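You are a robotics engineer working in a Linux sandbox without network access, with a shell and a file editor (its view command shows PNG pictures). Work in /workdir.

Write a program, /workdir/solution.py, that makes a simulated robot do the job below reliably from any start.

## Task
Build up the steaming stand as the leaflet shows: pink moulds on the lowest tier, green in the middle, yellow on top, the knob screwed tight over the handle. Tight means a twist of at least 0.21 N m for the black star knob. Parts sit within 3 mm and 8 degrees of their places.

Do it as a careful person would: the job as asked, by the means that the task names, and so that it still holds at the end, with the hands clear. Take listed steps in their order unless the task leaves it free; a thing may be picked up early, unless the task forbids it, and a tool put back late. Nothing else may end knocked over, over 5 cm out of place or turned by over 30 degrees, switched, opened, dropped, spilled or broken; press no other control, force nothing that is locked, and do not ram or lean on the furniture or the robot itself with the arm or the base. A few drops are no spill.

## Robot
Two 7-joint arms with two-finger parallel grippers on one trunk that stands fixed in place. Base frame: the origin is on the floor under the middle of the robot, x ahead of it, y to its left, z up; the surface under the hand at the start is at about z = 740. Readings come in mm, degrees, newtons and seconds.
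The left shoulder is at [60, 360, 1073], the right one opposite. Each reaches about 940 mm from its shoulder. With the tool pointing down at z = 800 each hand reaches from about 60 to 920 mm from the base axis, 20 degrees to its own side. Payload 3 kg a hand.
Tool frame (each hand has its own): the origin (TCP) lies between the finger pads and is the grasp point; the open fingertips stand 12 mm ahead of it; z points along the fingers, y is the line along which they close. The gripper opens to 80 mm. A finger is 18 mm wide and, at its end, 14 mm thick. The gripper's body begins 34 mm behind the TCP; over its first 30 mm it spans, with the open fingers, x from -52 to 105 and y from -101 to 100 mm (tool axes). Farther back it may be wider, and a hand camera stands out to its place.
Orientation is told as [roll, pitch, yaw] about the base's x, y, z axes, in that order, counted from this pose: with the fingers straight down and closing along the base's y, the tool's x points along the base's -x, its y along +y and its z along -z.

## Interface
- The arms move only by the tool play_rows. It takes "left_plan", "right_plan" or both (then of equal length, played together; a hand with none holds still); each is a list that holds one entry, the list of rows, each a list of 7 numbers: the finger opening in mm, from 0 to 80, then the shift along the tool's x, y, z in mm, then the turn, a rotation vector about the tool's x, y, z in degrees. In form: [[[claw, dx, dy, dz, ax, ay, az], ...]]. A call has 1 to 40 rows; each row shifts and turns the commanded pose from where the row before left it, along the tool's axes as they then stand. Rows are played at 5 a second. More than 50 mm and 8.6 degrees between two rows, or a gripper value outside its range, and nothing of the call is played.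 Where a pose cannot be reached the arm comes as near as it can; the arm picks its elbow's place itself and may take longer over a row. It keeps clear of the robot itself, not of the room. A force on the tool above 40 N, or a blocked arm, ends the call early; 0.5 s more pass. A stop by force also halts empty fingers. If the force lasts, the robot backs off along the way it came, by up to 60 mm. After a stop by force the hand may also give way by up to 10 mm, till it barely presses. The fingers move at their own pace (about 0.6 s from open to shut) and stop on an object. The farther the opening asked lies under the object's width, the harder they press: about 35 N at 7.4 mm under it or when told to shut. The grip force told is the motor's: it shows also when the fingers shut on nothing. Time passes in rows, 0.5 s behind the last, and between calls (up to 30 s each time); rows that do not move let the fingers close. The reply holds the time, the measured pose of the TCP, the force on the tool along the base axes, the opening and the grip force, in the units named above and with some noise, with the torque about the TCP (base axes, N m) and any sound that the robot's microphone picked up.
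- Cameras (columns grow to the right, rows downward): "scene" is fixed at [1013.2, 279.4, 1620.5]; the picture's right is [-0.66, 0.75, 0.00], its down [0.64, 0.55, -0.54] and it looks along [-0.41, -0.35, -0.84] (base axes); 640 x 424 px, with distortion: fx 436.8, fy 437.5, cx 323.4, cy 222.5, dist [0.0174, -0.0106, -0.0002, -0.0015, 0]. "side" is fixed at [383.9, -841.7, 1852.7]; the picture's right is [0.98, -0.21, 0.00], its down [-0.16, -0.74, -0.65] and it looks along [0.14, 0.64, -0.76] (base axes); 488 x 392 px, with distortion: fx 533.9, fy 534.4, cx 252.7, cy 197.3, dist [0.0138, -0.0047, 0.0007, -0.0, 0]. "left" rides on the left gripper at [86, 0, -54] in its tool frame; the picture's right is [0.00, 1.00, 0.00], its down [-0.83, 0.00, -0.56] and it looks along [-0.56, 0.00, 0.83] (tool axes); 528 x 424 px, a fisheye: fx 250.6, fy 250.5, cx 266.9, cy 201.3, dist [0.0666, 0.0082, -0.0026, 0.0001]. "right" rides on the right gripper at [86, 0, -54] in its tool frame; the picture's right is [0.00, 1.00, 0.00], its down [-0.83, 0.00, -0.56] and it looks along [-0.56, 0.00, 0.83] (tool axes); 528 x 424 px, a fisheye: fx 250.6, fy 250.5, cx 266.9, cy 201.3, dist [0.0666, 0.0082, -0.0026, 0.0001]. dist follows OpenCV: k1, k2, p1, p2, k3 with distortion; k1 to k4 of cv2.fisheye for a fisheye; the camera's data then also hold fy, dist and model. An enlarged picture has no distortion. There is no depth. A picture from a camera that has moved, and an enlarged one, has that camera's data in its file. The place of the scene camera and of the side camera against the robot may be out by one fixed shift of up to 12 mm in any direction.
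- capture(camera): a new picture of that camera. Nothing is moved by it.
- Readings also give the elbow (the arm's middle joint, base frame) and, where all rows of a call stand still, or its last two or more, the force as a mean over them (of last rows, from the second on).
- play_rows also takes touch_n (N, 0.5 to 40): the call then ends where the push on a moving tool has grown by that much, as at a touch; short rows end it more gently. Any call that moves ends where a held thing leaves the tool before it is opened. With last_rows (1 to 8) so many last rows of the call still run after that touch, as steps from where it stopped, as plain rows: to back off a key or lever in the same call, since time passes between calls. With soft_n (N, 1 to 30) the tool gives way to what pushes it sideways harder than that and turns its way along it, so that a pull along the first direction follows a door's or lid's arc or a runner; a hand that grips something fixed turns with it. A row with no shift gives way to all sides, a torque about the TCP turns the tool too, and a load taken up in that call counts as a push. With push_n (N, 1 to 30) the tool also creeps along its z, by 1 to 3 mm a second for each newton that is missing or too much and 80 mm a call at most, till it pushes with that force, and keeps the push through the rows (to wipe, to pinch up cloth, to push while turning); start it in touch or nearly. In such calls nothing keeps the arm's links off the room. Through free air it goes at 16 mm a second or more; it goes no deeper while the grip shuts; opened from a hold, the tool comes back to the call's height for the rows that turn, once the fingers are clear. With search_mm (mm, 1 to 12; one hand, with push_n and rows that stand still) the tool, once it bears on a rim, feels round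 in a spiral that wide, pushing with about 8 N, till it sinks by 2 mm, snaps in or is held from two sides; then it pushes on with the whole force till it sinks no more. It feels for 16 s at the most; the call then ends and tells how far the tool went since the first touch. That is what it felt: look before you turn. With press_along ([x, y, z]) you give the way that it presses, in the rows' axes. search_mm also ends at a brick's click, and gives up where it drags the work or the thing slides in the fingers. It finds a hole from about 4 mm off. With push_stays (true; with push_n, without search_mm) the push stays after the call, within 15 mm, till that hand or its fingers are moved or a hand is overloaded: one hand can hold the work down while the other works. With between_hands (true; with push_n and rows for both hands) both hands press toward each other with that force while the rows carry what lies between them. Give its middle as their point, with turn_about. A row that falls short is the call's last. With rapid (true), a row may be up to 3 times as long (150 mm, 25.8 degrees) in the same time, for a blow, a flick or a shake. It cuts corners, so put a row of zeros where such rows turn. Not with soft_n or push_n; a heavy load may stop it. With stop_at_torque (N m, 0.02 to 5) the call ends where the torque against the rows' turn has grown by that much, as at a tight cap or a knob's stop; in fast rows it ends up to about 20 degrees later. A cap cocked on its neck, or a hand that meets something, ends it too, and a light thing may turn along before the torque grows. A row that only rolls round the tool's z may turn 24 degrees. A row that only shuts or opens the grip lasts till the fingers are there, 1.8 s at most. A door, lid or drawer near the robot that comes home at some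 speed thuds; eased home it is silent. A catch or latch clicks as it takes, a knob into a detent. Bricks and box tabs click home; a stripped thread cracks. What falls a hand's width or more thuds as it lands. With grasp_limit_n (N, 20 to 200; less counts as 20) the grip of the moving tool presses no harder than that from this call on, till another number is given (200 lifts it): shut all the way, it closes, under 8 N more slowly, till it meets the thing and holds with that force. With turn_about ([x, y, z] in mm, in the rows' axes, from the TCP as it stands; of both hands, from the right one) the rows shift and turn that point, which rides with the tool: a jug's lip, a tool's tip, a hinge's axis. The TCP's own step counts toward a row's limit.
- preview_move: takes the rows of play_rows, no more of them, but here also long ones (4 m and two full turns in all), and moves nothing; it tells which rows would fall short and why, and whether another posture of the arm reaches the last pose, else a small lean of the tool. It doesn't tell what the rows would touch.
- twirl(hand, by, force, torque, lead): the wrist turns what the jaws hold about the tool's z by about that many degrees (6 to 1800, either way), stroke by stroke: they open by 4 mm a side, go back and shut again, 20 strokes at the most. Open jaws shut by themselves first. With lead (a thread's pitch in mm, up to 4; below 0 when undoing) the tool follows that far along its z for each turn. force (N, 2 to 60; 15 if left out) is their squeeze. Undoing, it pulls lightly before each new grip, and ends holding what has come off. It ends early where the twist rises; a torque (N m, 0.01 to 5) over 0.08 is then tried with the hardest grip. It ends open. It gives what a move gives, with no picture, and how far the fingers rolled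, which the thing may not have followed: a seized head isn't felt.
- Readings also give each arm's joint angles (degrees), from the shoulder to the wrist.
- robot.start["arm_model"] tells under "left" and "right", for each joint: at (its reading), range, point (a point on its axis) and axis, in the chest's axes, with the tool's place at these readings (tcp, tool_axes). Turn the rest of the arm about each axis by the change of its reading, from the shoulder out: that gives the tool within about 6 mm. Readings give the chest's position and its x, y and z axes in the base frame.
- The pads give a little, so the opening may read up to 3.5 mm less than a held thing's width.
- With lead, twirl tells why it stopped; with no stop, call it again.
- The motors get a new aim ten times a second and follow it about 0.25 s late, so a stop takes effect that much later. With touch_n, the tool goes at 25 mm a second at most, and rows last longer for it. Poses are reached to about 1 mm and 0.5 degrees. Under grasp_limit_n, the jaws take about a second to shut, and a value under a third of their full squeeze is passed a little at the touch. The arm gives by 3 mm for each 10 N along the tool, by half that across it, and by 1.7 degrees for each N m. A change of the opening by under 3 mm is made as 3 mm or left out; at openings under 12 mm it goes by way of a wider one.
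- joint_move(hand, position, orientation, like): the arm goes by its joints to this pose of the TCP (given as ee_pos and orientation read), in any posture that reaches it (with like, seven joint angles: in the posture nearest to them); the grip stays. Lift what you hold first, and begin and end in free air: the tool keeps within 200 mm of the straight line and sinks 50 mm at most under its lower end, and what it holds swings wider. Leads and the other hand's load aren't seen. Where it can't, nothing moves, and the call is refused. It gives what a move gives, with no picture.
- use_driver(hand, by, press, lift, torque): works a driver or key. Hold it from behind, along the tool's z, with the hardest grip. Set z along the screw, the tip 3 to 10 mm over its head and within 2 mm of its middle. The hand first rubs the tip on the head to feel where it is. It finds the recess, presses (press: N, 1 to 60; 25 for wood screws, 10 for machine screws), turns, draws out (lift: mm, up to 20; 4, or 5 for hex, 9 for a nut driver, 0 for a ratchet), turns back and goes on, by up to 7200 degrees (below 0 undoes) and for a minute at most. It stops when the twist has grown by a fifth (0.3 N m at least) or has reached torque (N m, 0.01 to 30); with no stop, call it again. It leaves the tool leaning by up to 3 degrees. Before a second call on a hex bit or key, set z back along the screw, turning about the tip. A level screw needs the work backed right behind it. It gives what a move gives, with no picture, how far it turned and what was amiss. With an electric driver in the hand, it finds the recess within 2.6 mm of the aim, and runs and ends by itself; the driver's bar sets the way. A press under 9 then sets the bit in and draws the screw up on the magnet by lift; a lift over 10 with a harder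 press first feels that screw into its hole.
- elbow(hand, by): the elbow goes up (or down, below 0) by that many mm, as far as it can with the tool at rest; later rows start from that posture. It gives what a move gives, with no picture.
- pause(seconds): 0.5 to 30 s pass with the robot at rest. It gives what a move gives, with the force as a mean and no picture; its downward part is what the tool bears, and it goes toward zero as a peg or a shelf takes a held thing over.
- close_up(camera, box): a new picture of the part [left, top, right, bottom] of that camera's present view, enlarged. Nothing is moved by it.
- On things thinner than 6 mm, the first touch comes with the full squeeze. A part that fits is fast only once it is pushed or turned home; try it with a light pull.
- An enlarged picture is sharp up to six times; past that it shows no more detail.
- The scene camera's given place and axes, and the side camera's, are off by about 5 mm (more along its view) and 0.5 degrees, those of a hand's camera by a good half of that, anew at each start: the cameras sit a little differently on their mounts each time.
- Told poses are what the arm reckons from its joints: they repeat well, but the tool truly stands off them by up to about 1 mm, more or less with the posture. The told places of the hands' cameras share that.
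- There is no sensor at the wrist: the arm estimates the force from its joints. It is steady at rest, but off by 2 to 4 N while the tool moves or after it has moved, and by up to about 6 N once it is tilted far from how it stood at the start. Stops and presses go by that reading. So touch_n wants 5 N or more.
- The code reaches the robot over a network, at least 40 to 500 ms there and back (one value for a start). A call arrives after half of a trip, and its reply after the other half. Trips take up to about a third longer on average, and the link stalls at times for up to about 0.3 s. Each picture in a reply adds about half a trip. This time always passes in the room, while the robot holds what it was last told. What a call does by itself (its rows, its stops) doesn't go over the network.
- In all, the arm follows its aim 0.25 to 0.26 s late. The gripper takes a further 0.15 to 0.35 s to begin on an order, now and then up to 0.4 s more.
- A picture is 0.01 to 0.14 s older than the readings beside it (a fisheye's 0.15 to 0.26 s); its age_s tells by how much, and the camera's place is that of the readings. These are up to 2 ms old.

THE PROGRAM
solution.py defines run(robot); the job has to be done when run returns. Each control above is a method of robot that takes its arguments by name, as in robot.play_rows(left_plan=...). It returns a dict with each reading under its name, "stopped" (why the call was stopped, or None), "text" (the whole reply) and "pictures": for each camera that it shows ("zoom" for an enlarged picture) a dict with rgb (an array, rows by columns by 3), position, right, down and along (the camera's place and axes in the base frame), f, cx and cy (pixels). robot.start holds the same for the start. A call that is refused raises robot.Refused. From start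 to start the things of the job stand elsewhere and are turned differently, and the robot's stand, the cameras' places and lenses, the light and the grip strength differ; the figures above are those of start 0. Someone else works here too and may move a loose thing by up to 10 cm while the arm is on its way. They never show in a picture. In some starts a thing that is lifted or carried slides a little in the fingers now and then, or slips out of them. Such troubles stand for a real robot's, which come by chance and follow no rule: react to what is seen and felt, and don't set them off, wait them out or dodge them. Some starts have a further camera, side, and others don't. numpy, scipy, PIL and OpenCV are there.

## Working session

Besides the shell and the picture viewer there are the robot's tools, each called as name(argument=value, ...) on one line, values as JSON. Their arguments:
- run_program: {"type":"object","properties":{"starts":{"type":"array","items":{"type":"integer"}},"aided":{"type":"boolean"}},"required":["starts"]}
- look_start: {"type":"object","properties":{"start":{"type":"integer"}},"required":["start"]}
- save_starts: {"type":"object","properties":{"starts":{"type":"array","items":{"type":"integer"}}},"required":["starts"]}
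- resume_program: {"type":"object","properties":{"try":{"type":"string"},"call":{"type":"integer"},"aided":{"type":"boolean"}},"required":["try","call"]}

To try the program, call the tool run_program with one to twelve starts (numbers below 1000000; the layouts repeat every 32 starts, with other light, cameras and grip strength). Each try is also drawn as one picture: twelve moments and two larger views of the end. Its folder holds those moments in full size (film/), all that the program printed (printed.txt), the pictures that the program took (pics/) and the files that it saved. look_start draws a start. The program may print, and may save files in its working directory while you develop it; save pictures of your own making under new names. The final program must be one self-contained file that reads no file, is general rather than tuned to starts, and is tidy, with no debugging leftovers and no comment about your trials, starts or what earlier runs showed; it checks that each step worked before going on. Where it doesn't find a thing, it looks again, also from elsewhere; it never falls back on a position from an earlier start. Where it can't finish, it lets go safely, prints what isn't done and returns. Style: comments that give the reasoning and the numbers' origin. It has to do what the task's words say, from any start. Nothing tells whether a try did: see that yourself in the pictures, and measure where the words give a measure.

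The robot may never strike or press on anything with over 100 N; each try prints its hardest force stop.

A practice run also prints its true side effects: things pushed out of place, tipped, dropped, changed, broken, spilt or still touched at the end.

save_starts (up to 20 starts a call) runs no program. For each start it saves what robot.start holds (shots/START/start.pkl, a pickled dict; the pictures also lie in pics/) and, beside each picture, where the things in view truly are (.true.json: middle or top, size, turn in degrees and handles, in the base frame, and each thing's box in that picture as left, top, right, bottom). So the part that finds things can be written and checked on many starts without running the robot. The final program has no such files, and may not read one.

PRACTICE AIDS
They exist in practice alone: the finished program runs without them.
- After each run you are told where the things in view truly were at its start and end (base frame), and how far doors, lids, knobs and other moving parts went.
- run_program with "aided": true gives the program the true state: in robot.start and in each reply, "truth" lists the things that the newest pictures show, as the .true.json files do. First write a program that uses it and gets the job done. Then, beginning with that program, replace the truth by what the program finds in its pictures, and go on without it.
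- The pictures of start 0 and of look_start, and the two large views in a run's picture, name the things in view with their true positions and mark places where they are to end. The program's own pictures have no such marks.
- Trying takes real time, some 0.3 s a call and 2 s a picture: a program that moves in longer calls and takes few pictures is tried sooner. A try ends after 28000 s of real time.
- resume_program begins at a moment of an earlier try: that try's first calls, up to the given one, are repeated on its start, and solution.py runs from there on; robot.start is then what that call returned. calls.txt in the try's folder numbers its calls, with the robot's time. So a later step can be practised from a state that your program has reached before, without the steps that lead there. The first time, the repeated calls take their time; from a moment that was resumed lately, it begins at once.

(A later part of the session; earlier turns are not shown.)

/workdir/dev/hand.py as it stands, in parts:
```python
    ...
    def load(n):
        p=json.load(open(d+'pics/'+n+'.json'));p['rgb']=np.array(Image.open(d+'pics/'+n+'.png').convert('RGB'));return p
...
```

```bash
cd /workdir; cat $(ls -d runs/* | tail -1)/printed.txt | cut -c1-170
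```

```text
big step [ 66.3  53.3 -49.5] 10 err [-0.6 -0.6 -0.8] [ 0.  -0.1  0.1] F [-0.2, -1.4, 0.4] None 3.0
 step [3. 0. 0.] 1 err [ 0.  -0.9 -0.3] [ 0.  -0.1  0. ] F [-0.7, -1.5, 0.0] None 4.2
   back step [-3.  0.  0.] 1 err [-0.5 -0.4 -0.1] [ 0.  -0.1  0.1] F [1.3, -1.5, 0.4] None 5.4
 step [0. 3. 0.] 1 err [-0.3 -0.3 -0.3] [ 0.  -0.1  0. ] F [1.3, -0.1, -0.3] None 6.6
   back step [ 0. -3.  0.] 1 err [-0.5 -0.5 -0.3] [ 0.  -0.1  0.1] F [0.9, 0.2, -0.1] None 7.8
 step [-3.  0.  0.] 1 err [-0.5  0.  -0.5] [ 0.  -0.1  0.1] F [2.7, 0.1, -0.9] None 9.1
   back step [3. 0. 0.] 1 err [-0.6 -0.3 -0.3] [ 0.  -0.1  0. ] F [1.8, 0.6, -1.6] None 10.3
 step [0. 0. 3.] 1 err [-0.7 -0.5 -0.7] [ 0.  -0.1  0. ] F [0.2, -0.1, -1.1] None 11.5
   back step [ 0.  0. -3.] 1 err [-0.7 -0.3 -0.4] [ 0.  -0.1  0. ] F [0.2, -1.1, -1.1] None 12.7
 step [10.  5.  0.] 1 err [ 0.  -0.7 -1.1] [ 0.  -0.1  0.1] F [0.1, -0.6, -2.0] None 13.9
   back step [-10.  -5.   0.] 1 err [-0.1 -0.1 -0.3] [ 0.  -0.1  0.1] F [3.6, -0.6, -0.5] None 15.1
 step [ 0.  0. 20.] 1 err [-0.5 -0.2 -0.1] [ 0.  -0.1  0. ] F [0.4, -2.1, -0.6] None 16.3
   back step [  0.   0. -20.] 1 err [-0.3 -0.3 -0.2] [ 0.  -0.1  0.1] F [1.0, -0.9, -1.5] None 17.6
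 step [1.5 0.  0. ] 1 err [-0.2 -0.5 -1. ] [ 0.  -0.1  0. ] F [1.1, -0.6, 0.3] None 18.8
   back step [-1.5  0.   0. ] 1 err [-0.2 -0.1 -0.9] [ 0.  -0.1  0.1] F [1.6, 0.1, -0.8] None 20.0
 step [ 0.  -1.5  0. ] 1 err [-0.6 -0.7 -0.7] [ 0.  -0.1  0. ] F [1.5, 0.5, -1.6] None 21.2
   back step [0.  1.5 0. ] 1 err [-0.3 -0.5 -0.7] [ 0.  -0.1  0.1] F [1.5, 0.2, -1.2] None 22.4
down step [ 0.  0. -4.] 4 err [-0.2 -0.8 -0.3] [ 0.  -0.1  0.1] F [0.7, -0.6, -1.4] None 23.8
down step [ 0.  0. -4.] 4 err [-0.1 -0.6 -0.6] [ 0.  -0.1  0. ] F [1.3, -0.4, -0.4] None 25.2
down step [ 0.  0. -4.] 4 err [ 0.  -0.8 -1.2] [ 0.  -0.1  0.1] F [0.3, -1.2, 0.0] None 26.6
down step [ 0.  0. -4.] 4 err [-0.2 -0.9 -0.7] [ 0.  -0.1  0.1] F [1.2, 1.0, 0.4] None 28.1
down step [ 0.  0. -4.] 4 err [-0.2 -0.6 -0.4] [ 0.  -0.1  0.1] F [2.0, 0.1, -0.1] None 29.5
up step [ 0.  0. 20.] 1 err [-0.2 -0.6 -0.6] [ 0.  -0.1  0. ] F [1.7, 0.5, 0.5] None 30.7
down1 step [ 0.  0. -4.] 1 err [-0.4 -0.6 -0.6] [ 0.  -0.1  0. ] F [0.0, -1.1, 1.6] None 31.5
down1 step [ 0.  0. -4.] 1 err [-0.1 -0.7 -0.8] [ 0.  -0.1  0. ] F [0.4, -0.9, 1.3] None 32.3
down1 step [ 0.  0. -4.] 1 err [ 0.  -0.5 -0.4] [ 0.  -0.1  0.1] F [0.5, 0.5, 0.6] None 33.1
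down1 step [ 0.  0. -4.] 1 err [-0.3 -0.5 -0.6] [ 0.  -0.1  0. ] F [-0.1, 0.6, -0.2] None 33.9
down1 step [ 0.  0. -4.] 1 err [-0.4 -0.4 -0.6] [ 0.  -0.1  0. ] F [-0.9, -0.3, -1.4] None 34.7
turn step [0. 0. 0.] 1 err [-0.5 -0.4 -0.5] [ 0.  -0.1 -0.2] F [-0.8, -0.2, -1.4] None 35.8
turn step [0. 0. 0.] 1 err [-0.5 -0.5 -0.6] [ 0.  -0.1 -0. ] F [-1.2, -0.1, 0.3] None 36.8
turn step [0. 0. 0.] 1 err [-0.5 -0.5 -0.6] [ 0.  -0.1  0.1] F [-1.4, 0.0, -0.2] None 37.8
turn step [0. 0. 0.] 1 err [-0.5 -0.4 -0.6] [ 0.  -0.1 -0.1] F [-1.4, 0.0, -0.2] None 38.8
 step [0. 0. 0.] 15 err [-0.8 -0.2 -0.3] [-0.25 -0.2   0.1 ] F [-0.1, -0.1, 0.1] None 42.4
 step [0. 0. 0.] 15 err [-0.6 -0.6 -0.5] [-0.16 -0.11 -0.  ] F [1.8, -1.1, -2.6] None 46.0
big step [80. 40. 20.] 10 err [-0.5 -0.1 -0.4] [ 0.    0.12 -0.03] F [2.2, -1.4, -0.5] None 49.0
 step [3. 0. 0.] 1 err [-0.7 -0.5 -0.2] [ 0.    0.12 -0.03] F [2.0, -1.1, -1.3] None 50.2
   back step [-3.  0.  0.] 1 err [-0.3 -0.4 -0.6] [ 0.    0.12 -0.03] F [2.4, 0.4, -1.0] None 51.4
 step [0. 3. 0.] 1 err [-0.6  0.1 -0.5] [ 0.    0.12 -0.03] F [1.6, -1.4, -0.8] None 52.7
   back step [ 0. -3.  0.] 1 err [-0.1 -0.5 -0.4] [ 0.    0.12 -0.03] F [1.9, 1.5, -2.0] None 53.9
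 step [-3.  0.  0.] 1 err [-0.2 -0.9 -0.6] [ 0.    0.12 -0.03] F [2.1, 1.2, -1.2] None 55.1
   back step [3. 0. 0.] 1 err [-0.5 -0.7 -0.3] [ 0.    0.12 -0.03] F [1.1, 0.6, -1.9] None 56.3
 step [0. 0. 3.] 1 err [-0.6 -0.6 -0.9] [ 0.    0.12 -0.03] F [0.8, 1.4, -1.2] None 57.5
   back step [ 0.  0. -3.] 1 err [-0.6 -0.3 -0.3] [ 0.    0.12 -0.03] F [1.1, 0.3, 0.3] None 58.7
 step [10.  5.  0.] 1 err [-0.8 -0.8 -0.8] [ 0.    0.12 -0.03] F [0.8, -0.6, -0.6] None 59.9
   back step [-10.  -5.   0.] 1 err [-0.3 -0.4  0. ] [0.   0.12 0.07] F [2.0, -0.4, -1.8] None 61.1
 step [ 0.  0. 20.] 1 err [-0.9 -0.6 -0.5] [0.   0.12 0.07] F [2.5, -0.3, 0.2] None 62.4
   back step [  0.   0. -20.] 1 err [-0.9 -0.4 -0.9] [ 0.    0.12 -0.03] F [3.1, -0.9, -0.9] None 63.6
 step [1.5 0.  0. ] 1 err [-0.6 -0.8 -0.7] [ 0.    0.12 -0.03] F [2.0, 0.0, -1.4] None 64.8
   back step [-1.5  0.   0. ] 1 err [-0.2 -0.4 -0.5] [ 0.    0.12 -0.03] F [2.8, 0.0, -1.1] None 66.0
 step [ 0.  -1.5  0. ] 1 err [-0.3 -0.2 -0.6] [ 0.    0.12 -0.03] F [2.5, 0.7, -2.3] None 67.2
   back step [0.  1.5 0. ] 1 err [ 0.  -0.7 -0.6] [ 0.    0.12 -0.03] F [2.4, 0.1, -1.7] None 68.4
down step [ 0.  0. -4.] 4 err [-0.2 -0.5 -0.3] [ 0.    0.12 -0.03] F [1.7, -0.3, -1.4] None 69.8
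down step [ 0.  0. -4.] 4 err [-0.9 -0.9 -0.2] [ 0.    0.12 -0.03] F [1.1, 0.5, -1.4] None 71.2
down step [ 0.  0. -4.] 4 err [-0.8 -0.6  0. ] [ 0.    0.12 -0.03] F [2.4, 1.3, -1.1] None 72.7
down step [ 0.  0. -4.] 4 err [-0.8 -0.4  0.3] [ 0.    0.12 -0.03] F [2.1, 1.0, 0.5] None 74.1
down step [ 0.  0. -4.] 4 err [-0.5 -0.8 -0.1] [ 0.    0.12 -0.03] F [2.2, 0.4, -0.3] None 75.5
up step [ 0.  0. 20.] 1 err [-1.  -0.6 -0.8] [0.   0.12 0.07] F [0.4, -0.7, -0.4] None 76.7
down1 step [ 0.  0. -4.] 1 err [-0.9 -0.1  0.2] [0.   0.12 0.07] F [1.2, 0.0, 0.2] None 77.5
down1 step [ 0.  0. -4.] 1 err [-0.6 -0.6 -0.2] [ 0.    0.12 -0.03] F [3.1, -0.8, 1.3] None 78.3
down1 step [ 0.  0. -4.] 1 err [-0.8 -0.4  0. ] [ 0.    0.12 -0.03] F [3.1, 0.6, -0.7] None 79.1
down1 step [ 0.  0. -4.] 1 err [-0.6 -0.6 -0.3] [0.   0.12 0.07] F [3.4, 0.1, 1.5] None 80.0
down1 step [ 0.  0. -4.] 1 err [-0.5 -1.1 -0.2] [ 0.06  0.04 -0.03] F [2.7, -0.3, 0.8] None 80.8
turn step [0. 0. 0.] 1 err [-0.7 -0.8 -0.2] [ 0.    0.12 -0.33] F [2.6, -0.4, 1.0] None 81.8
turn step [0. 0. 0.] 1 err [-0.6 -1.  -0.2] [-0.    0.12 -0.13] F [1.7, 0.5, 0.7] None 82.8
turn step [0. 0. 0.] 1 err [-0.5  0.1 -0.2] [-0.    0.12  0.07] F [1.4, -0.3, 0.1] None 83.8
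turn step [0. 0. 0.] 1 err [-0.5  0.  -0.1] [-0.    0.12 -0.23] F [1.3, -0.1, 0.1] None 84.8
```

```bash
cd /workdir; ls; ls dev runs; cat dev/lib0.py; cat dev/kin.py
```

```text
dev
pics
runs
shots
solution.py
start0
view
dev:
ba.py
ba2.pkl
ba2.py
hand.py
kin.py
lib0.py
meas.py
meas2.py
mont.py
sheet.py

runs:
003_start4
004_start4
005_start4
006_start4
007_start4
008_start2
009_start2
import numpy as np, pickle
from scipy.spatial.transform import Rotation as Rot
R0=np.diag([-1.,1.,-1.])
def ori2R(o): return Rot.from_euler('xyz',o,degrees=True).as_matrix()@R0
def R2ori(R): return Rot.from_matrix(R@R0.T).as_euler('xyz',degrees=True)
class Arm:
    def __init__(s,robot,h):
        s.r=robot;s.h=h;s.read(robot.start);s.claw=80
    def read(s,rep):
        s.p=np.array(rep[s.h+'_ee_pos']);s.R=ori2R(rep[s.h+'_orientation']);s.rep=rep
    def rows(s,p,R,step=45,ang=8,claw=None):
        p=np.array(p,float)
        rv=Rot.from_matrix(s.R.T@R).as_rotvec()
        n=int(max(1,np.ceil(np.linalg.norm(p-s.p)/step),np.ceil(np.degrees(np.linalg.norm(rv))/ang)))
        out=[];Rk=s.R
        for k in range(n):
            d=Rk.T@(p-s.p)/n
            out.append([float(s.claw),*map(float,d),*map(float,np.degrees(rv)/n)])
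            Rk=Rk@Rot.from_rotvec(rv/n).as_matrix()
        return out
    def go(s,p,o=(0,0,0),claw=None,step=45,**kw):
        if claw is not None: s.claw=claw
        rows=s.rows(p,ori2R(o),step)
        for k in range(0,len(rows),40):
            rep=s.r.play_rows(**{s.h+'_plan':[rows[k:k+40]]},**kw)
        s.read(rep)
        print('go',np.round(p,1),o,'->',s.p,rep[s.h+'_orientation'],rep[s.h+'_force'],rep[s.h+'_gripper_width'],rep['stopped'],list(rep['pictures']))
        return rep
import cv2
def project(pic,P):
    P=np.atleast_2d(np.array(P,float))-np.array(pic['position'])
    x,y,z=P@np.array(pic['right']),P@np.array(pic['down']),P@np.array(pic['along'])
    a,b=x/z,y/z
    r=np.hypot(a,b)+1e-12
    m=pic.get('model')
    if m=='fisheye':
        th=np.arctan2(np.hypot(x,y),z);k=pic['dist']
        td=th*(1+k[0]*th**2+k[1]*th**4+k[2]*th**6+k[3]*th**8)
        h=np.hypot(x,y)+1e-12
        a,b=x/h*td,y/h*td
    elif m=='radial':
        k1,k2,p1,p2,k3=pic['dist'];r2=r*r
        g=1+k1*r2+k2*r2**2+k3*r2**3
        a,b=a*g+2*p1*a*b+p2*(r2+2*a*a),b*g+p1*(r2+2*b*b)+2*p2*a*b
    return np.stack([pic['f']*a+pic['cx'],pic.get('fy',pic['f'])*b+pic['cy']],1)
def zoom_at(robot,cam,P,half,pic=None):
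    if pic is None: pic=robot.capture(camera=cam)['pictures'][cam]
    u,v=project(pic,P)[0]
    H,W=pic['rgb'].shape[:2]
    box=[int(max(0,u-half)),int(max(0,v-half)),int(min(W,u+half)),int(min(H,v+half))]
    r=robot.close_up(camera=cam,box=box)
    print('zoom',cam,box,r['text'],r['pictures']['zoom']['rgb'].shape,r['pictures']['zoom']['f'])
    return r['pictures']['zoom']
def leanR(az,tilt,top=True):
    """fingers point toward azimuth az, tilt from vertical; top: camera on the upper side"""
    a,t=np.radians(az),np.radians(tilt)
    f=np.array([np.cos(a),np.sin(a),0]);up=np.array([0,0,1.])
    z=f*np.sin(t)-up*np.cos(t);x=f*np.cos(t)+up*np.sin(t)
    if not top: x=-x
    return np.stack([x,np.cross(z,x),z],1)
CAM=np.array([86.,0,-54]);ALONG=np.array([-0.5612,0,0.8277])
def camview(target,dist,az,elev):
    """tool pose whose camera looks at target from dist, looking toward azimuth az, down by elev"""
    R=leanR(az,90-elev-34.14,top=False)
    c=np.array(target,float)-R@ALONG*dist
    return c-R@CAM,R
import sys,pickle,numpy as np
sys.path.insert(0,'dev')
from lib0 import *
np.set_printoptions(suppress=True,linewidth=150,precision=1)
log,moves,am=pickle.load(open('runs/008_start2/log.pkl','rb'))
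def rod(a,t):
    K=np.array([[0,-a[2],a[1]],[a[2],0,-a[0]],[-a[1],a[0],0]]);return np.eye(3)+np.sin(t)*K+(1-np.cos(t))*K@K
class K:
    def __init__(s,m):
        s.at=np.array(m['at']);s.pt=np.array(m['point'])+[0,0,1073];s.ax=np.array(m['axis']);s.ax/=np.linalg.norm(s.ax,axis=1)[:,None]
        s.tcp=np.array(m['tcp'])+[0,0,1073];s.R=np.array(m['tool_axes']).T;s.rng=np.array(m['range'])
    def fk(s,q):
        R=np.eye(3);t=np.zeros(3);P=[];A=[]
        for i in range(7):
            P.append(R@s.pt[i]+t);A.append(R@s.ax[i]);Ri=rod(s.ax[i],np.radians(q[i]-s.at[i]));t=t+R@(s.pt[i]-Ri@s.pt[i]);R=R@Ri
        return R@s.tcp+t,R@s.R,np.array(P),np.array(A)
    def track(s,q,p1,R1,n=40):
        q=np.array(q,float);p0,R0,_,_=s.fk(q);rv=Rot.from_matrix(R1@R0.T).as_rotvec()
        for k in list(range(1,n+1))+[n]*2:
            pt=p0+(p1-p0)*k/n;Rt=Rot.from_rotvec(rv*k/n).as_matrix()@R0
            p,R,P,A=s.fk(q)
            J=np.vstack([np.cross(A,p-P).T/1000,A.T]);e=np.r_[(pt-p)/1000,Rot.from_matrix(Rt@R.T).as_rotvec()]
            q+=np.degrees(J.T@np.linalg.solve(J@J.T+1e-5*np.eye(6),e))
        return q
k=K(am['right'])
for r0,p,R,r in moves:
    q=k.track(r0['right_joint angles'],p,R);qt=np.array(r['right_joint angles'])
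    print(qt,q-qt,k.fk(q)[2][5]-k.fk(qt)[2][5],k.fk(qt)[0]-r['right_ee_pos'])
```

```bash
cd /workdir; cat dev/meas.py; cat dev/ba2.py; cat dev/mont.py; cat solution.py | tail -80
```

```text
import sys,pickle,numpy as np,cv2
sys.path.insert(0,'dev')
from lib0 import *
from PIL import Image
from scipy.optimize import least_squares
log=pickle.load(open('runs/007_start4/log.pkl','rb'))
def ortho(pic,O,U,V,us,vs,s,g=5):
    u=np.arange(us[0],us[1],1/s);v=np.arange(vs[0],vs[1],1/s)
    uu,vv=np.meshgrid(u,v)
    P=np.array(O)+uu[...,None]*np.array(U)+vv[...,None]*np.array(V)
    q=project(pic,P.reshape(-1,3)).reshape(*uu.shape,2).astype(np.float32)
    im=cv2.remap(pic['rgb'],q[...,0],q[...,1],cv2.INTER_CUBIC)
    im=(255*(im/255.)**0.7).astype(np.uint8)
    ov=im.copy()
    for a in range(int(np.ceil(us[0]/g))*g,us[1],g):
        x=int((a-us[0])*s);cv2.line(ov,(x,0),(x,im.shape[0]),(0,255,255),1);cv2.putText(im,str(a),(x+2,12),0,0.4,(255,255,0),1)
    for a in range(int(np.ceil(vs[0]/g))*g,vs[1],g):
        y=int((a-vs[0])*s);cv2.line(ov,(0,y),(im.shape[1],y),(0,255,255),1);cv2.putText(im,str(a),(2,y-2),0,0.4,(255,255,0),1)
    return cv2.addWeighted(im,0.75,ov,0.25,0)
def grad(pic):
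    im=np.log(cv2.GaussianBlur(pic['rgb'].astype(np.float32),(0,0),1.0)+12)
    return im
def fit(pics,model,p0,ws=(8,5,3,2,2)):
    p=np.array(p0,float)
    ims=[grad(q) for q in pics]
    for w in ws:
        obs=[]
        for k,(pic,im) in enumerate(zip(pics,ims)):
            P,T=model(p,k);q=project(pic,P);t=project(pic,P+T*0.1)-q;n=np.stack([t[:,1],-t[:,0]],1);n/=np.linalg.norm(n,axis=1)[:,None]
            s=np.arange(-w-1,w+1.01,0.25)
            S=(q[:,None]+n[:,None]*s[None,:,None]).astype(np.float32)
            pr=cv2.remap(im,S[...,0],S[...,1],cv2.INTER_CUBIC)
            g=np.linalg.norm(pr[:,8:]-pr[:,:-8],axis=2);ss=s[4:-4]
            j=g.argmax(1);ok=(j>0)&(j<len(ss)-1)&(g.max(1)>0.04)
            obs.append((q+n*ss[j][:,None],n,ok))
        def res(p): return np.concatenate([(((project(pic,model(p,k)[0])-o)*n).sum(1))[ok] for k,(pic,(o,n,ok)) in enumerate(zip(pics,obs))]+[(p-np.array(p0))*0.01])
        r=least_squares(res,p,loss='cauchy',f_scale=max(0.5,w/4));p=r.x
    print('fit',np.round(p,2),'med',np.median(abs(r.fun)).round(2),len(r.fun))
    return p
def circ(c,r,n=60):
    a=np.linspace(0,2*np.pi,n,endpoint=False);e=np.stack([np.cos(a),np.sin(a),0*a],1)
    return np.array(c)+r*e,np.stack([-e[:,1],e[:,0],0*a],1),e
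def sil(c,r,zt,zb,cam,inner,n=60):
    P,T,e=circ([c[0],c[1],zt],r,n)
    face=((cam-P)*e).sum(1)*(-1 if inner else 1)>0
    P[face,2]=zb
    return P,T
def draw(pic,P,s=2):
    im=cv2.resize(pic['rgb'],None,fx=s,fy=s,interpolation=cv2.INTER_CUBIC)
    im=(255*(im/255.)**0.7).astype(np.uint8)
    for u,v in project(pic,P): cv2.circle(im,(int(((u+.5)*s-.5)*8),int(((v+.5)*s-.5)*8)),8,(255,0,0),-1,cv2.LINE_AA,3)
    return im
if __name__=='__main__':
    for i,(n,r,z) in enumerate(log): print(i,n,z['position'],z['f'])
    out=[]
    for i,c0,y0,z0 in ((9,(708,-78),0,772),(10,(708,-78),0,772),(13,(892,-195),4,743)):
        pic=log[i][2]
        def model(p,k):
            Ps=[];Ts=[]
            for j in range(4):
                a=np.radians(p[3]+45+90*j);c=p[:2]+(71-p[5])*2**.5*np.array([np.cos(a),np.sin(a)])
                for r,inner in ((p[4],1),(p[5],0)):
                    P,T=sil(c,r,p[2],p[2]-3,pic['position'],inner);Ps.append(P);Ts.append(T)
            return np.vstack(Ps),np.vstack(Ts)
        p=fit([pic],model,[*c0,z0,y0,22,31],(12,12,8,8,5,3,2,2))
        out.append(draw(pic,model(p,0)[0],1))
    Image.fromarray(np.hstack(out)).save('view/a.png')
exec(open('dev/ba.py').read().split('obs=[]')[0])
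def rings(p,cam,d=(56.57,22.9,31,3)):
    Ps=[];Ts=[];V=[]
    for j in range(4):
        a=np.radians(p[3]+45+90*j);c=p[:2]+d[0]*np.array([np.cos(a),np.sin(a)])
        for r,inner in ((d[1],1),(d[2],0)):
            P,T,e=circ([c[0],c[1],p[2]],r,80);Ps.append(P);Ts.append(T)
            v=cam-P;v/=np.linalg.norm(v,axis=1)[:,None]
            V.append((v*e).sum(1)*(-1 if inner else 1)<0.03)
    return np.vstack(Ps),np.vstack(Ts),np.concatenate(V)
obs=[]
for pic in pics:
    p=fit([pic],lambda p,k:rings(p,pic['position'])[:2],[657,35,770,-2],(16,12,8,8,5,3,2,2))
    im=cv2.GaussianBlur(pic['rgb'].astype(np.float32),(0,0),1.0)/100
    P,T,V=rings(p,pic['position'])
    o,n,ok=edges(pic,im,P,T,3.5)
    obs.append((o,n,ok&V))
for free in ([0,1,1],[1,1,1]):
  def res(x,each=False):
    out=[]
    for k,(pic,(o,n,ok)) in enumerate(zip(pics,obs)):
        c=corr(pic,x[4:10]);pp=x[:4].copy();pp[:3]+=x[14+3*k:17+3*k]
        out.append((((project(c,rings(pp,pic['position'],x[10:14])[0])-o)*n).sum(1))[ok])
    return np.concatenate(out+[x[14:]*1.0,(x[10:13]-[56.57,22.9,31])*(1-np.array(free))*1000])
  x0=np.r_[657,35,770,-2,np.zeros(6),56.57,23,31,3,np.zeros(3*len(pics))]
  r=least_squares(res,x0,loss='soft_l1',f_scale=0.3);x=r.x
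  print(x[:14].round(2),np.median(abs(r.fun)));print(x[14:].reshape(-1,3).round(2).T)
  if not free[0]: X=x
x=X;m=x[4:10]
ims=[]
for l in log:
    if l[0]=='side':
        c=corr(l[2],m);v=np.r_[x[:2],0]-c['position'];v[2]=0;v/=np.linalg.norm(v);U=np.array([v[1],-v[0],0])
        ims.append(ortho(c,[x[0],x[1],0],U,[0,0,-1],(-20,20),(-945,-895),18) if not ims else ortho(c,[x[0],x[1],0],U,[0,0,-1],(-30,30),(-830,-740),10))
Image.fromarray(np.hstack(ims)).save('view/a.png')
import sys,numpy as np,cv2
from PIL import Image
# mont.py out cols [rot] files...
out=sys.argv[1];cols=int(sys.argv[2]);fs=sys.argv[3:]
rot=False;size=528
while fs[0].startswith('-'):
    o=fs.pop(0)
    if o=='-r': rot=True
    else: size=int(o[2:])
ims=[]
for f in fs:
    im=np.array(Image.open(f).convert('RGB'))
    if rot: im=im[::-1,::-1].copy()
    s=size/max(im.shape[:2]);im=cv2.resize(im,None,fx=s,fy=s,interpolation=cv2.INTER_AREA if s<1 else cv2.INTER_CUBIC)
    c=np.zeros((size,size,3),np.uint8);c[:im.shape[0],:im.shape[1]]=im[:size,:size]
    cv2.putText(c,f.split('/')[-1][:-4],(4,16),0,0.5,(255,255,0),1)
    ims.append(c)
while len(ims)%cols: ims.append(np.zeros_like(ims[0]))
Image.fromarray(np.vstack([np.hstack(ims[k:k+cols]) for k in range(0,len(ims),cols)])).save(out)
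    def rows(s,p,R,step=45,ang=8,claw=None):
        p=np.array(p,float)
        rv=Rot.from_matrix(s.R.T@R).as_rotvec()
        n=int(max(1,np.ceil(np.linalg.norm(p-s.p)/step),np.ceil(np.degrees(np.linalg.norm(rv))/ang)))
        out=[];Rk=s.R
        for k in range(n):
            d=Rk.T@(p-s.p)/n
            out.append([float(s.claw),*map(float,d),*map(float,np.degrees(rv)/n)])
            Rk=Rk@Rot.from_rotvec(rv/n).as_matrix()
        return out
    def go(s,p,o=(0,0,0),claw=None,step=45,**kw):
        if claw is not None: s.claw=claw
        rows=s.rows(p,ori2R(o),step)
        for k in range(0,len(rows),40):
            rep=s.r.play_rows(**{s.h+'_plan':[rows[k:k+40]]},**kw)
        s.read(rep)
        print('go',np.round(p,1),o,'->',s.p,rep[s.h+'_orientation'],rep[s.h+'_force'],rep[s.h+'_gripper_width'],rep['stopped'],list(rep['pictures']))
        return rep
import cv2
def project(pic,P):
    P=np.atleast_2d(np.array(P,float))-np.array(pic['position'])
    x,y,z=P@np.array(pic['right']),P@np.array(pic['down']),P@np.array(pic['along'])
    a,b=x/z,y/z
    r=np.hypot(a,b)+1e-12
    m=pic.get('model')
    if m=='fisheye':
        th=np.arctan2(np.hypot(x,y),z);k=pic['dist']
        td=th*(1+k[0]*th**2+k[1]*th**4+k[2]*th**6+k[3]*th**8)
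        h=np.hypot(x,y)+1e-12
        a,b=x/h*td,y/h*td
    elif m=='radial':
        k1,k2,p1,p2,k3=pic['dist'];r2=r*r
        g=1+k1*r2+k2*r2**2+k3*r2**3
        a,b=a*g+2*p1*a*b+p2*(r2+2*a*a),b*g+p1*(r2+2*b*b)+2*p2*a*b
    return np.stack([pic['f']*a+pic['cx'],pic.get('fy',pic['f'])*b+pic['cy']],1)
def zoom_at(robot,cam,P,half,pic=None):
    if pic is None: pic=robot.capture(camera=cam)['pictures'][cam]
    u,v=project(pic,P)[0]
    H,W=pic['rgb'].shape[:2]
    box=[int(max(0,u-half)),int(max(0,v-half)),int(min(W,u+half)),int(min(H,v+half))]
    r=robot.close_up(camera=cam,box=box)
    print('zoom',cam,box,r['text'],r['pictures']['zoom']['rgb'].shape,r['pictures']['zoom']['f'])
    return r['pictures']['zoom']
def leanR(az,tilt,top=True):
    """fingers point toward azimuth az, tilt from vertical; top: camera on the upper side"""
    a,t=np.radians(az),np.radians(tilt)
    f=np.array([np.cos(a),np.sin(a),0]);up=np.array([0,0,1.])
    z=f*np.sin(t)-up*np.cos(t);x=f*np.cos(t)+up*np.sin(t)
    if not top: x=-x
    return np.stack([x,np.cross(z,x),z],1)
CAM=np.array([86.,0,-54]);ALONG=np.array([-0.5612,0,0.8277])
def camview(target,dist,az,elev):
    """tool pose whose camera looks at target from dist, looking toward azimuth az, down by elev"""
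    R=leanR(az,90-elev-34.14,top=False)
    c=np.array(target,float)-R@ALONG*dist
    return c-R@CAM,R
def run(robot):
    np.set_printoptions(suppress=True,precision=2,linewidth=160)
    A=Arm(robot,'right')
    cp=A.p.copy();cR=A.R.copy()
    def to(p,R,n,still=0,tag='',**kw):
        nonlocal cp,cR
        A.p,A.R=cp,cR
        rv=Rot.from_matrix(cR.T@R).as_rotvec();rows=[];Rk=cR
        for k in range(n):
            rows.append([80,*map(float,Rk.T@(p-cp)/n),*map(float,np.degrees(rv)/n)]);Rk=Rk@Rot.from_rotvec(rv/n).as_matrix()
        rows+=[[80,0,0,0,0,0,0]]*still
        r=robot.play_rows(right_plan=[rows],**kw);A.read(r)
        print(tag,'step',p-cp,n,'err',A.p-p,np.degrees(Rot.from_matrix(A.R@R.T).as_rotvec()),'F',r['right_force'],r['stopped'],r['clock'])
        cp,cR=np.array(p,float),R
    for P,R in ((np.array([600,-100,1020.]),ori2R([0,0,0])),(np.array([680,-60,1020.]),ori2R([0,0,215])@Rot.from_euler('y',45,degrees=True).as_matrix())):
        if R[0,0]>0:
            to(cp,ori2R([0,0,110]),15);to(cp,ori2R([0,0,215]),15)
        to(P,R,10,2,'big')
        for d in ([3,0,0],[0,3,0],[-3,0,0],[0,0,3],[10,5,0],[0,0,20],[1.5,0,0],[0,-1.5,0]):
            to(P+d,R,1,2);to(P,R,1,2,'   back')
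        for k in range(1,6): to(P-[0,0,4*k],R,4,0,'down',touch_n=6)
        to(P,R,1,2,'up')
        for k in range(1,6): to(P-[0,0,4*k],R,1,0,'down1')
        for k in range(1,5): to(cp,Rot.from_euler('z',0.3*k,degrees=True).as_matrix()@R,1,1,'turn')
```

View /workdir/start0/pics/000_scene.png

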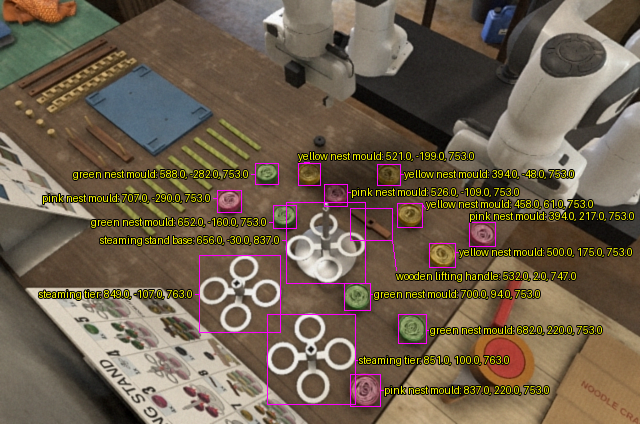

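View /workdir/start0/pics/000_right.png

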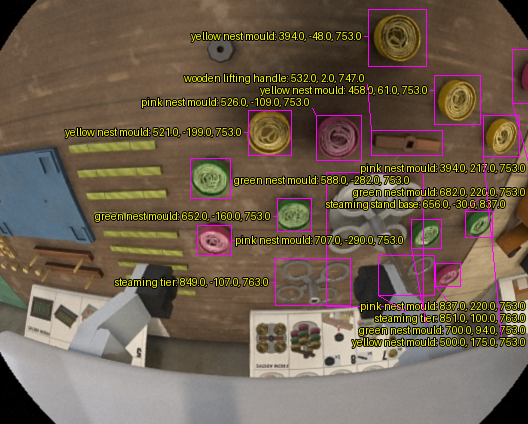

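```bash
cd /workdir; ls runs/007_start4/pics | grep png | tr '\n' ' '; python3 dev/mont.py view/a.png 4 -s400 $(ls runs/007_start4/pics/*zoom*.png | head -16); python3 - <<'E'
import json,numpy as np
for s in range(32):
    T=json.load(open(f'shots/{s}/truth.json'))
    h=[t for t in T if 'handle' in t['name']]
    st=[t for t in T if 'base' in t['name']]
    o=''
    for t in h:
        c=np.array(t['centre']);d=[np.hypot(c[0]-60,c[1]-y) for y in (360,-360)]
        o+=f"handle {c[:2]} yaw {t['yaw']} size {t['size']} d {np.round(d)}"
    print(s,len(T),st[0]['centre'],st[0]['yaw'],o)
E
```

```text
000_left.png 000_right.png 000_scene.png 000_side.png 006_right.png 007_zoom.png 011_right.png 012_zoom.png 016_right.png 017_zoom.png 020_right.png 021_zoom.png 025_right.png 026_zoom.png 030_right.png 031_zoom.png 036_right.png 037_zoom.png 040_right.png 041_zoom.png 045_right.png 046_zoom.png 049_right.png 050_zoom.png 053_right.png 054_zoom.png 059_right.png 060_zoom.png 063_right.png 064_zoom.png 070_right.png 071_zoom.png 075_right.png 076_zoom.png 081_right.png 082_zoom.png 085_right.png 086_zoom.png 0 16 [656.0, -30.0, 837.0] -90.0 handle [532.   2.] yaw -90.0 size [110.0, 26.0, 14.0] d [592. 595.]
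1 16 [666.0, -139.0, 837.0] -91.0 handle [449.   4.] yaw -73.0 size [110.0, 26.0, 14.0] d [527. 533.]
2 16 [657.0, 35.0, 837.0] 178.0 handle [ 562. -110.] yaw -87.0 size [110.0, 26.0, 14.0] d [688. 561.]
3 16 [679.0, -15.0, 837.0] -101.0 handle [498. -73.] yaw -88.0 size [110.0, 26.0, 14.0] d [616. 524.]
4 16 [706.0, -80.0, 837.0] -90.0 handle [851. -52.] yaw -6.0 size [110.0, 26.0, 14.0] d [892. 849.]
5 16 [699.0, 31.0, 837.0] -79.0 handle [514.  59.] yaw -172.0 size [110.0, 26.0, 14.0] d [545. 618.]
6 16 [634.0, -121.0, 837.0] -91.0 handle [510. -42.] yaw -98.0 size [110.0, 26.0, 14.0] d [603. 551.]
7 16 [653.0, 63.0, 837.0] -93.0 handle [515.  82.] yaw -92.0 size [110.0, 26.0, 14.0] d [533. 634.]
8 16 [723.0, -23.0, 837.0] -88.0 handle [579. -40.] yaw -104.0 size [110.0, 26.0, 14.0] d [655. 610.]
9 16 [712.0, -16.0, 837.0] -83.0 handle [563. -38.] yaw 43.0 size [110.0, 26.0, 14.0] d [641. 597.]
10 16 [673.0, -66.0, 837.0] -92.0 handle [503. -45.] yaw 9.0 size [110.0, 26.0, 14.0] d [600. 544.]
11 16 [680.0, 78.0, 837.0] -88.0 handle [515. 143.] yaw 22.0 size [110.0, 26.0, 14.0] d [504. 678.]
12 16 [673.0, -35.0, 837.0] -95.0 handle [536.  19.] yaw -104.0 size [110.0, 26.0, 14.0] d [586. 608.]
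13 16 [680.0, -30.0, 837.0] -97.0 handle [477.   2.] yaw 87.0 size [110.0, 26.0, 14.0] d [550. 552.]
14 16 [633.0, 27.0, 837.0] -90.0 handle [404. 104.] yaw 39.0 size [110.0, 26.0, 14.0] d [429. 578.]
15 16 [650.0, -29.0, 837.0] -90.0 handle [464.  -7.] yaw 177.0 size [110.0, 26.0, 14.0] d [546. 536.]
16 16 [689.0, -219.0, 837.0] -96.0 handle [462. -75.] yaw -21.0 size [110.0, 26.0, 14.0] d [592. 493.]
17 16 [665.0, -23.0, 837.0] -86.0 handle [549. -39.] yaw -95.0 size [110.0, 26.0, 14.0] d [631. 585.]
18 16 [650.0, -53.0, 837.0] -91.0 handle [420.  19.] yaw -16.0 size [110.0, 26.0, 14.0] d [496. 523.]
19 16 [649.0, -79.0, 837.0] -169.0 handle [ 448. -106.] yaw -104.0 size [110.0, 26.0, 14.0] d [606. 464.]
20 16 [656.0, -19.0, 837.0] -100.0 handle [602. 193.] yaw -86.0 size [110.0, 26.0, 14.0] d [567. 774.]
21 16 [664.0, -17.0, 837.0] 4.0 handle [535.   9.] yaw -79.0 size [110.0, 26.0, 14.0] d [591. 601.]
22 16 [653.0, -21.0, 837.0] -89.0 handle [440.  88.] yaw 71.0 size [110.0, 26.0, 14.0] d [467. 587.]
23 16 [611.0, -147.0, 837.0] -90.0 handle [438. -50.] yaw -12.0 size [110.0, 26.0, 14.0] d [558. 489.]
24 16 [646.0, -28.0, 837.0] -93.0 handle [524. -69.] yaw -106.0 size [110.0, 26.0, 14.0] d [632. 548.]
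25 16 [701.0, 21.0, 837.0] -95.0 handle [593.  80.] yaw -93.0 size [110.0, 26.0, 14.0] d [602. 691.]
26 16 [667.0, -16.0, 837.0] 89.0 handle [550.   1.] yaw 102.0 size [110.0, 26.0, 14.0] d [607. 609.]
27 16 [734.0, -42.0, 837.0] -84.0 handle [521. -17.] yaw 38.0 size [110.0, 26.0, 14.0] d [596. 575.]
28 16 [733.0, 15.0, 837.0] -82.0 handle [476. 131.] yaw -55.0 size [110.0, 26.0, 14.0] d [475. 644.]
29 16 [652.0, -45.0, 837.0] -93.0 handle [462. 172.] yaw 92.0 size [110.0, 26.0, 14.0] d [444. 667.]
30 16 [647.0, 42.0, 837.0] -89.0 handle [531.  69.] yaw -103.0 size [110.0, 26.0, 14.0] d [554. 637.]
31 16 [719.0, 6.0, 837.0] -95.0 handle [594.  26.] yaw -80.0 size [110.0, 26.0, 14.0] d [630. 659.]
```

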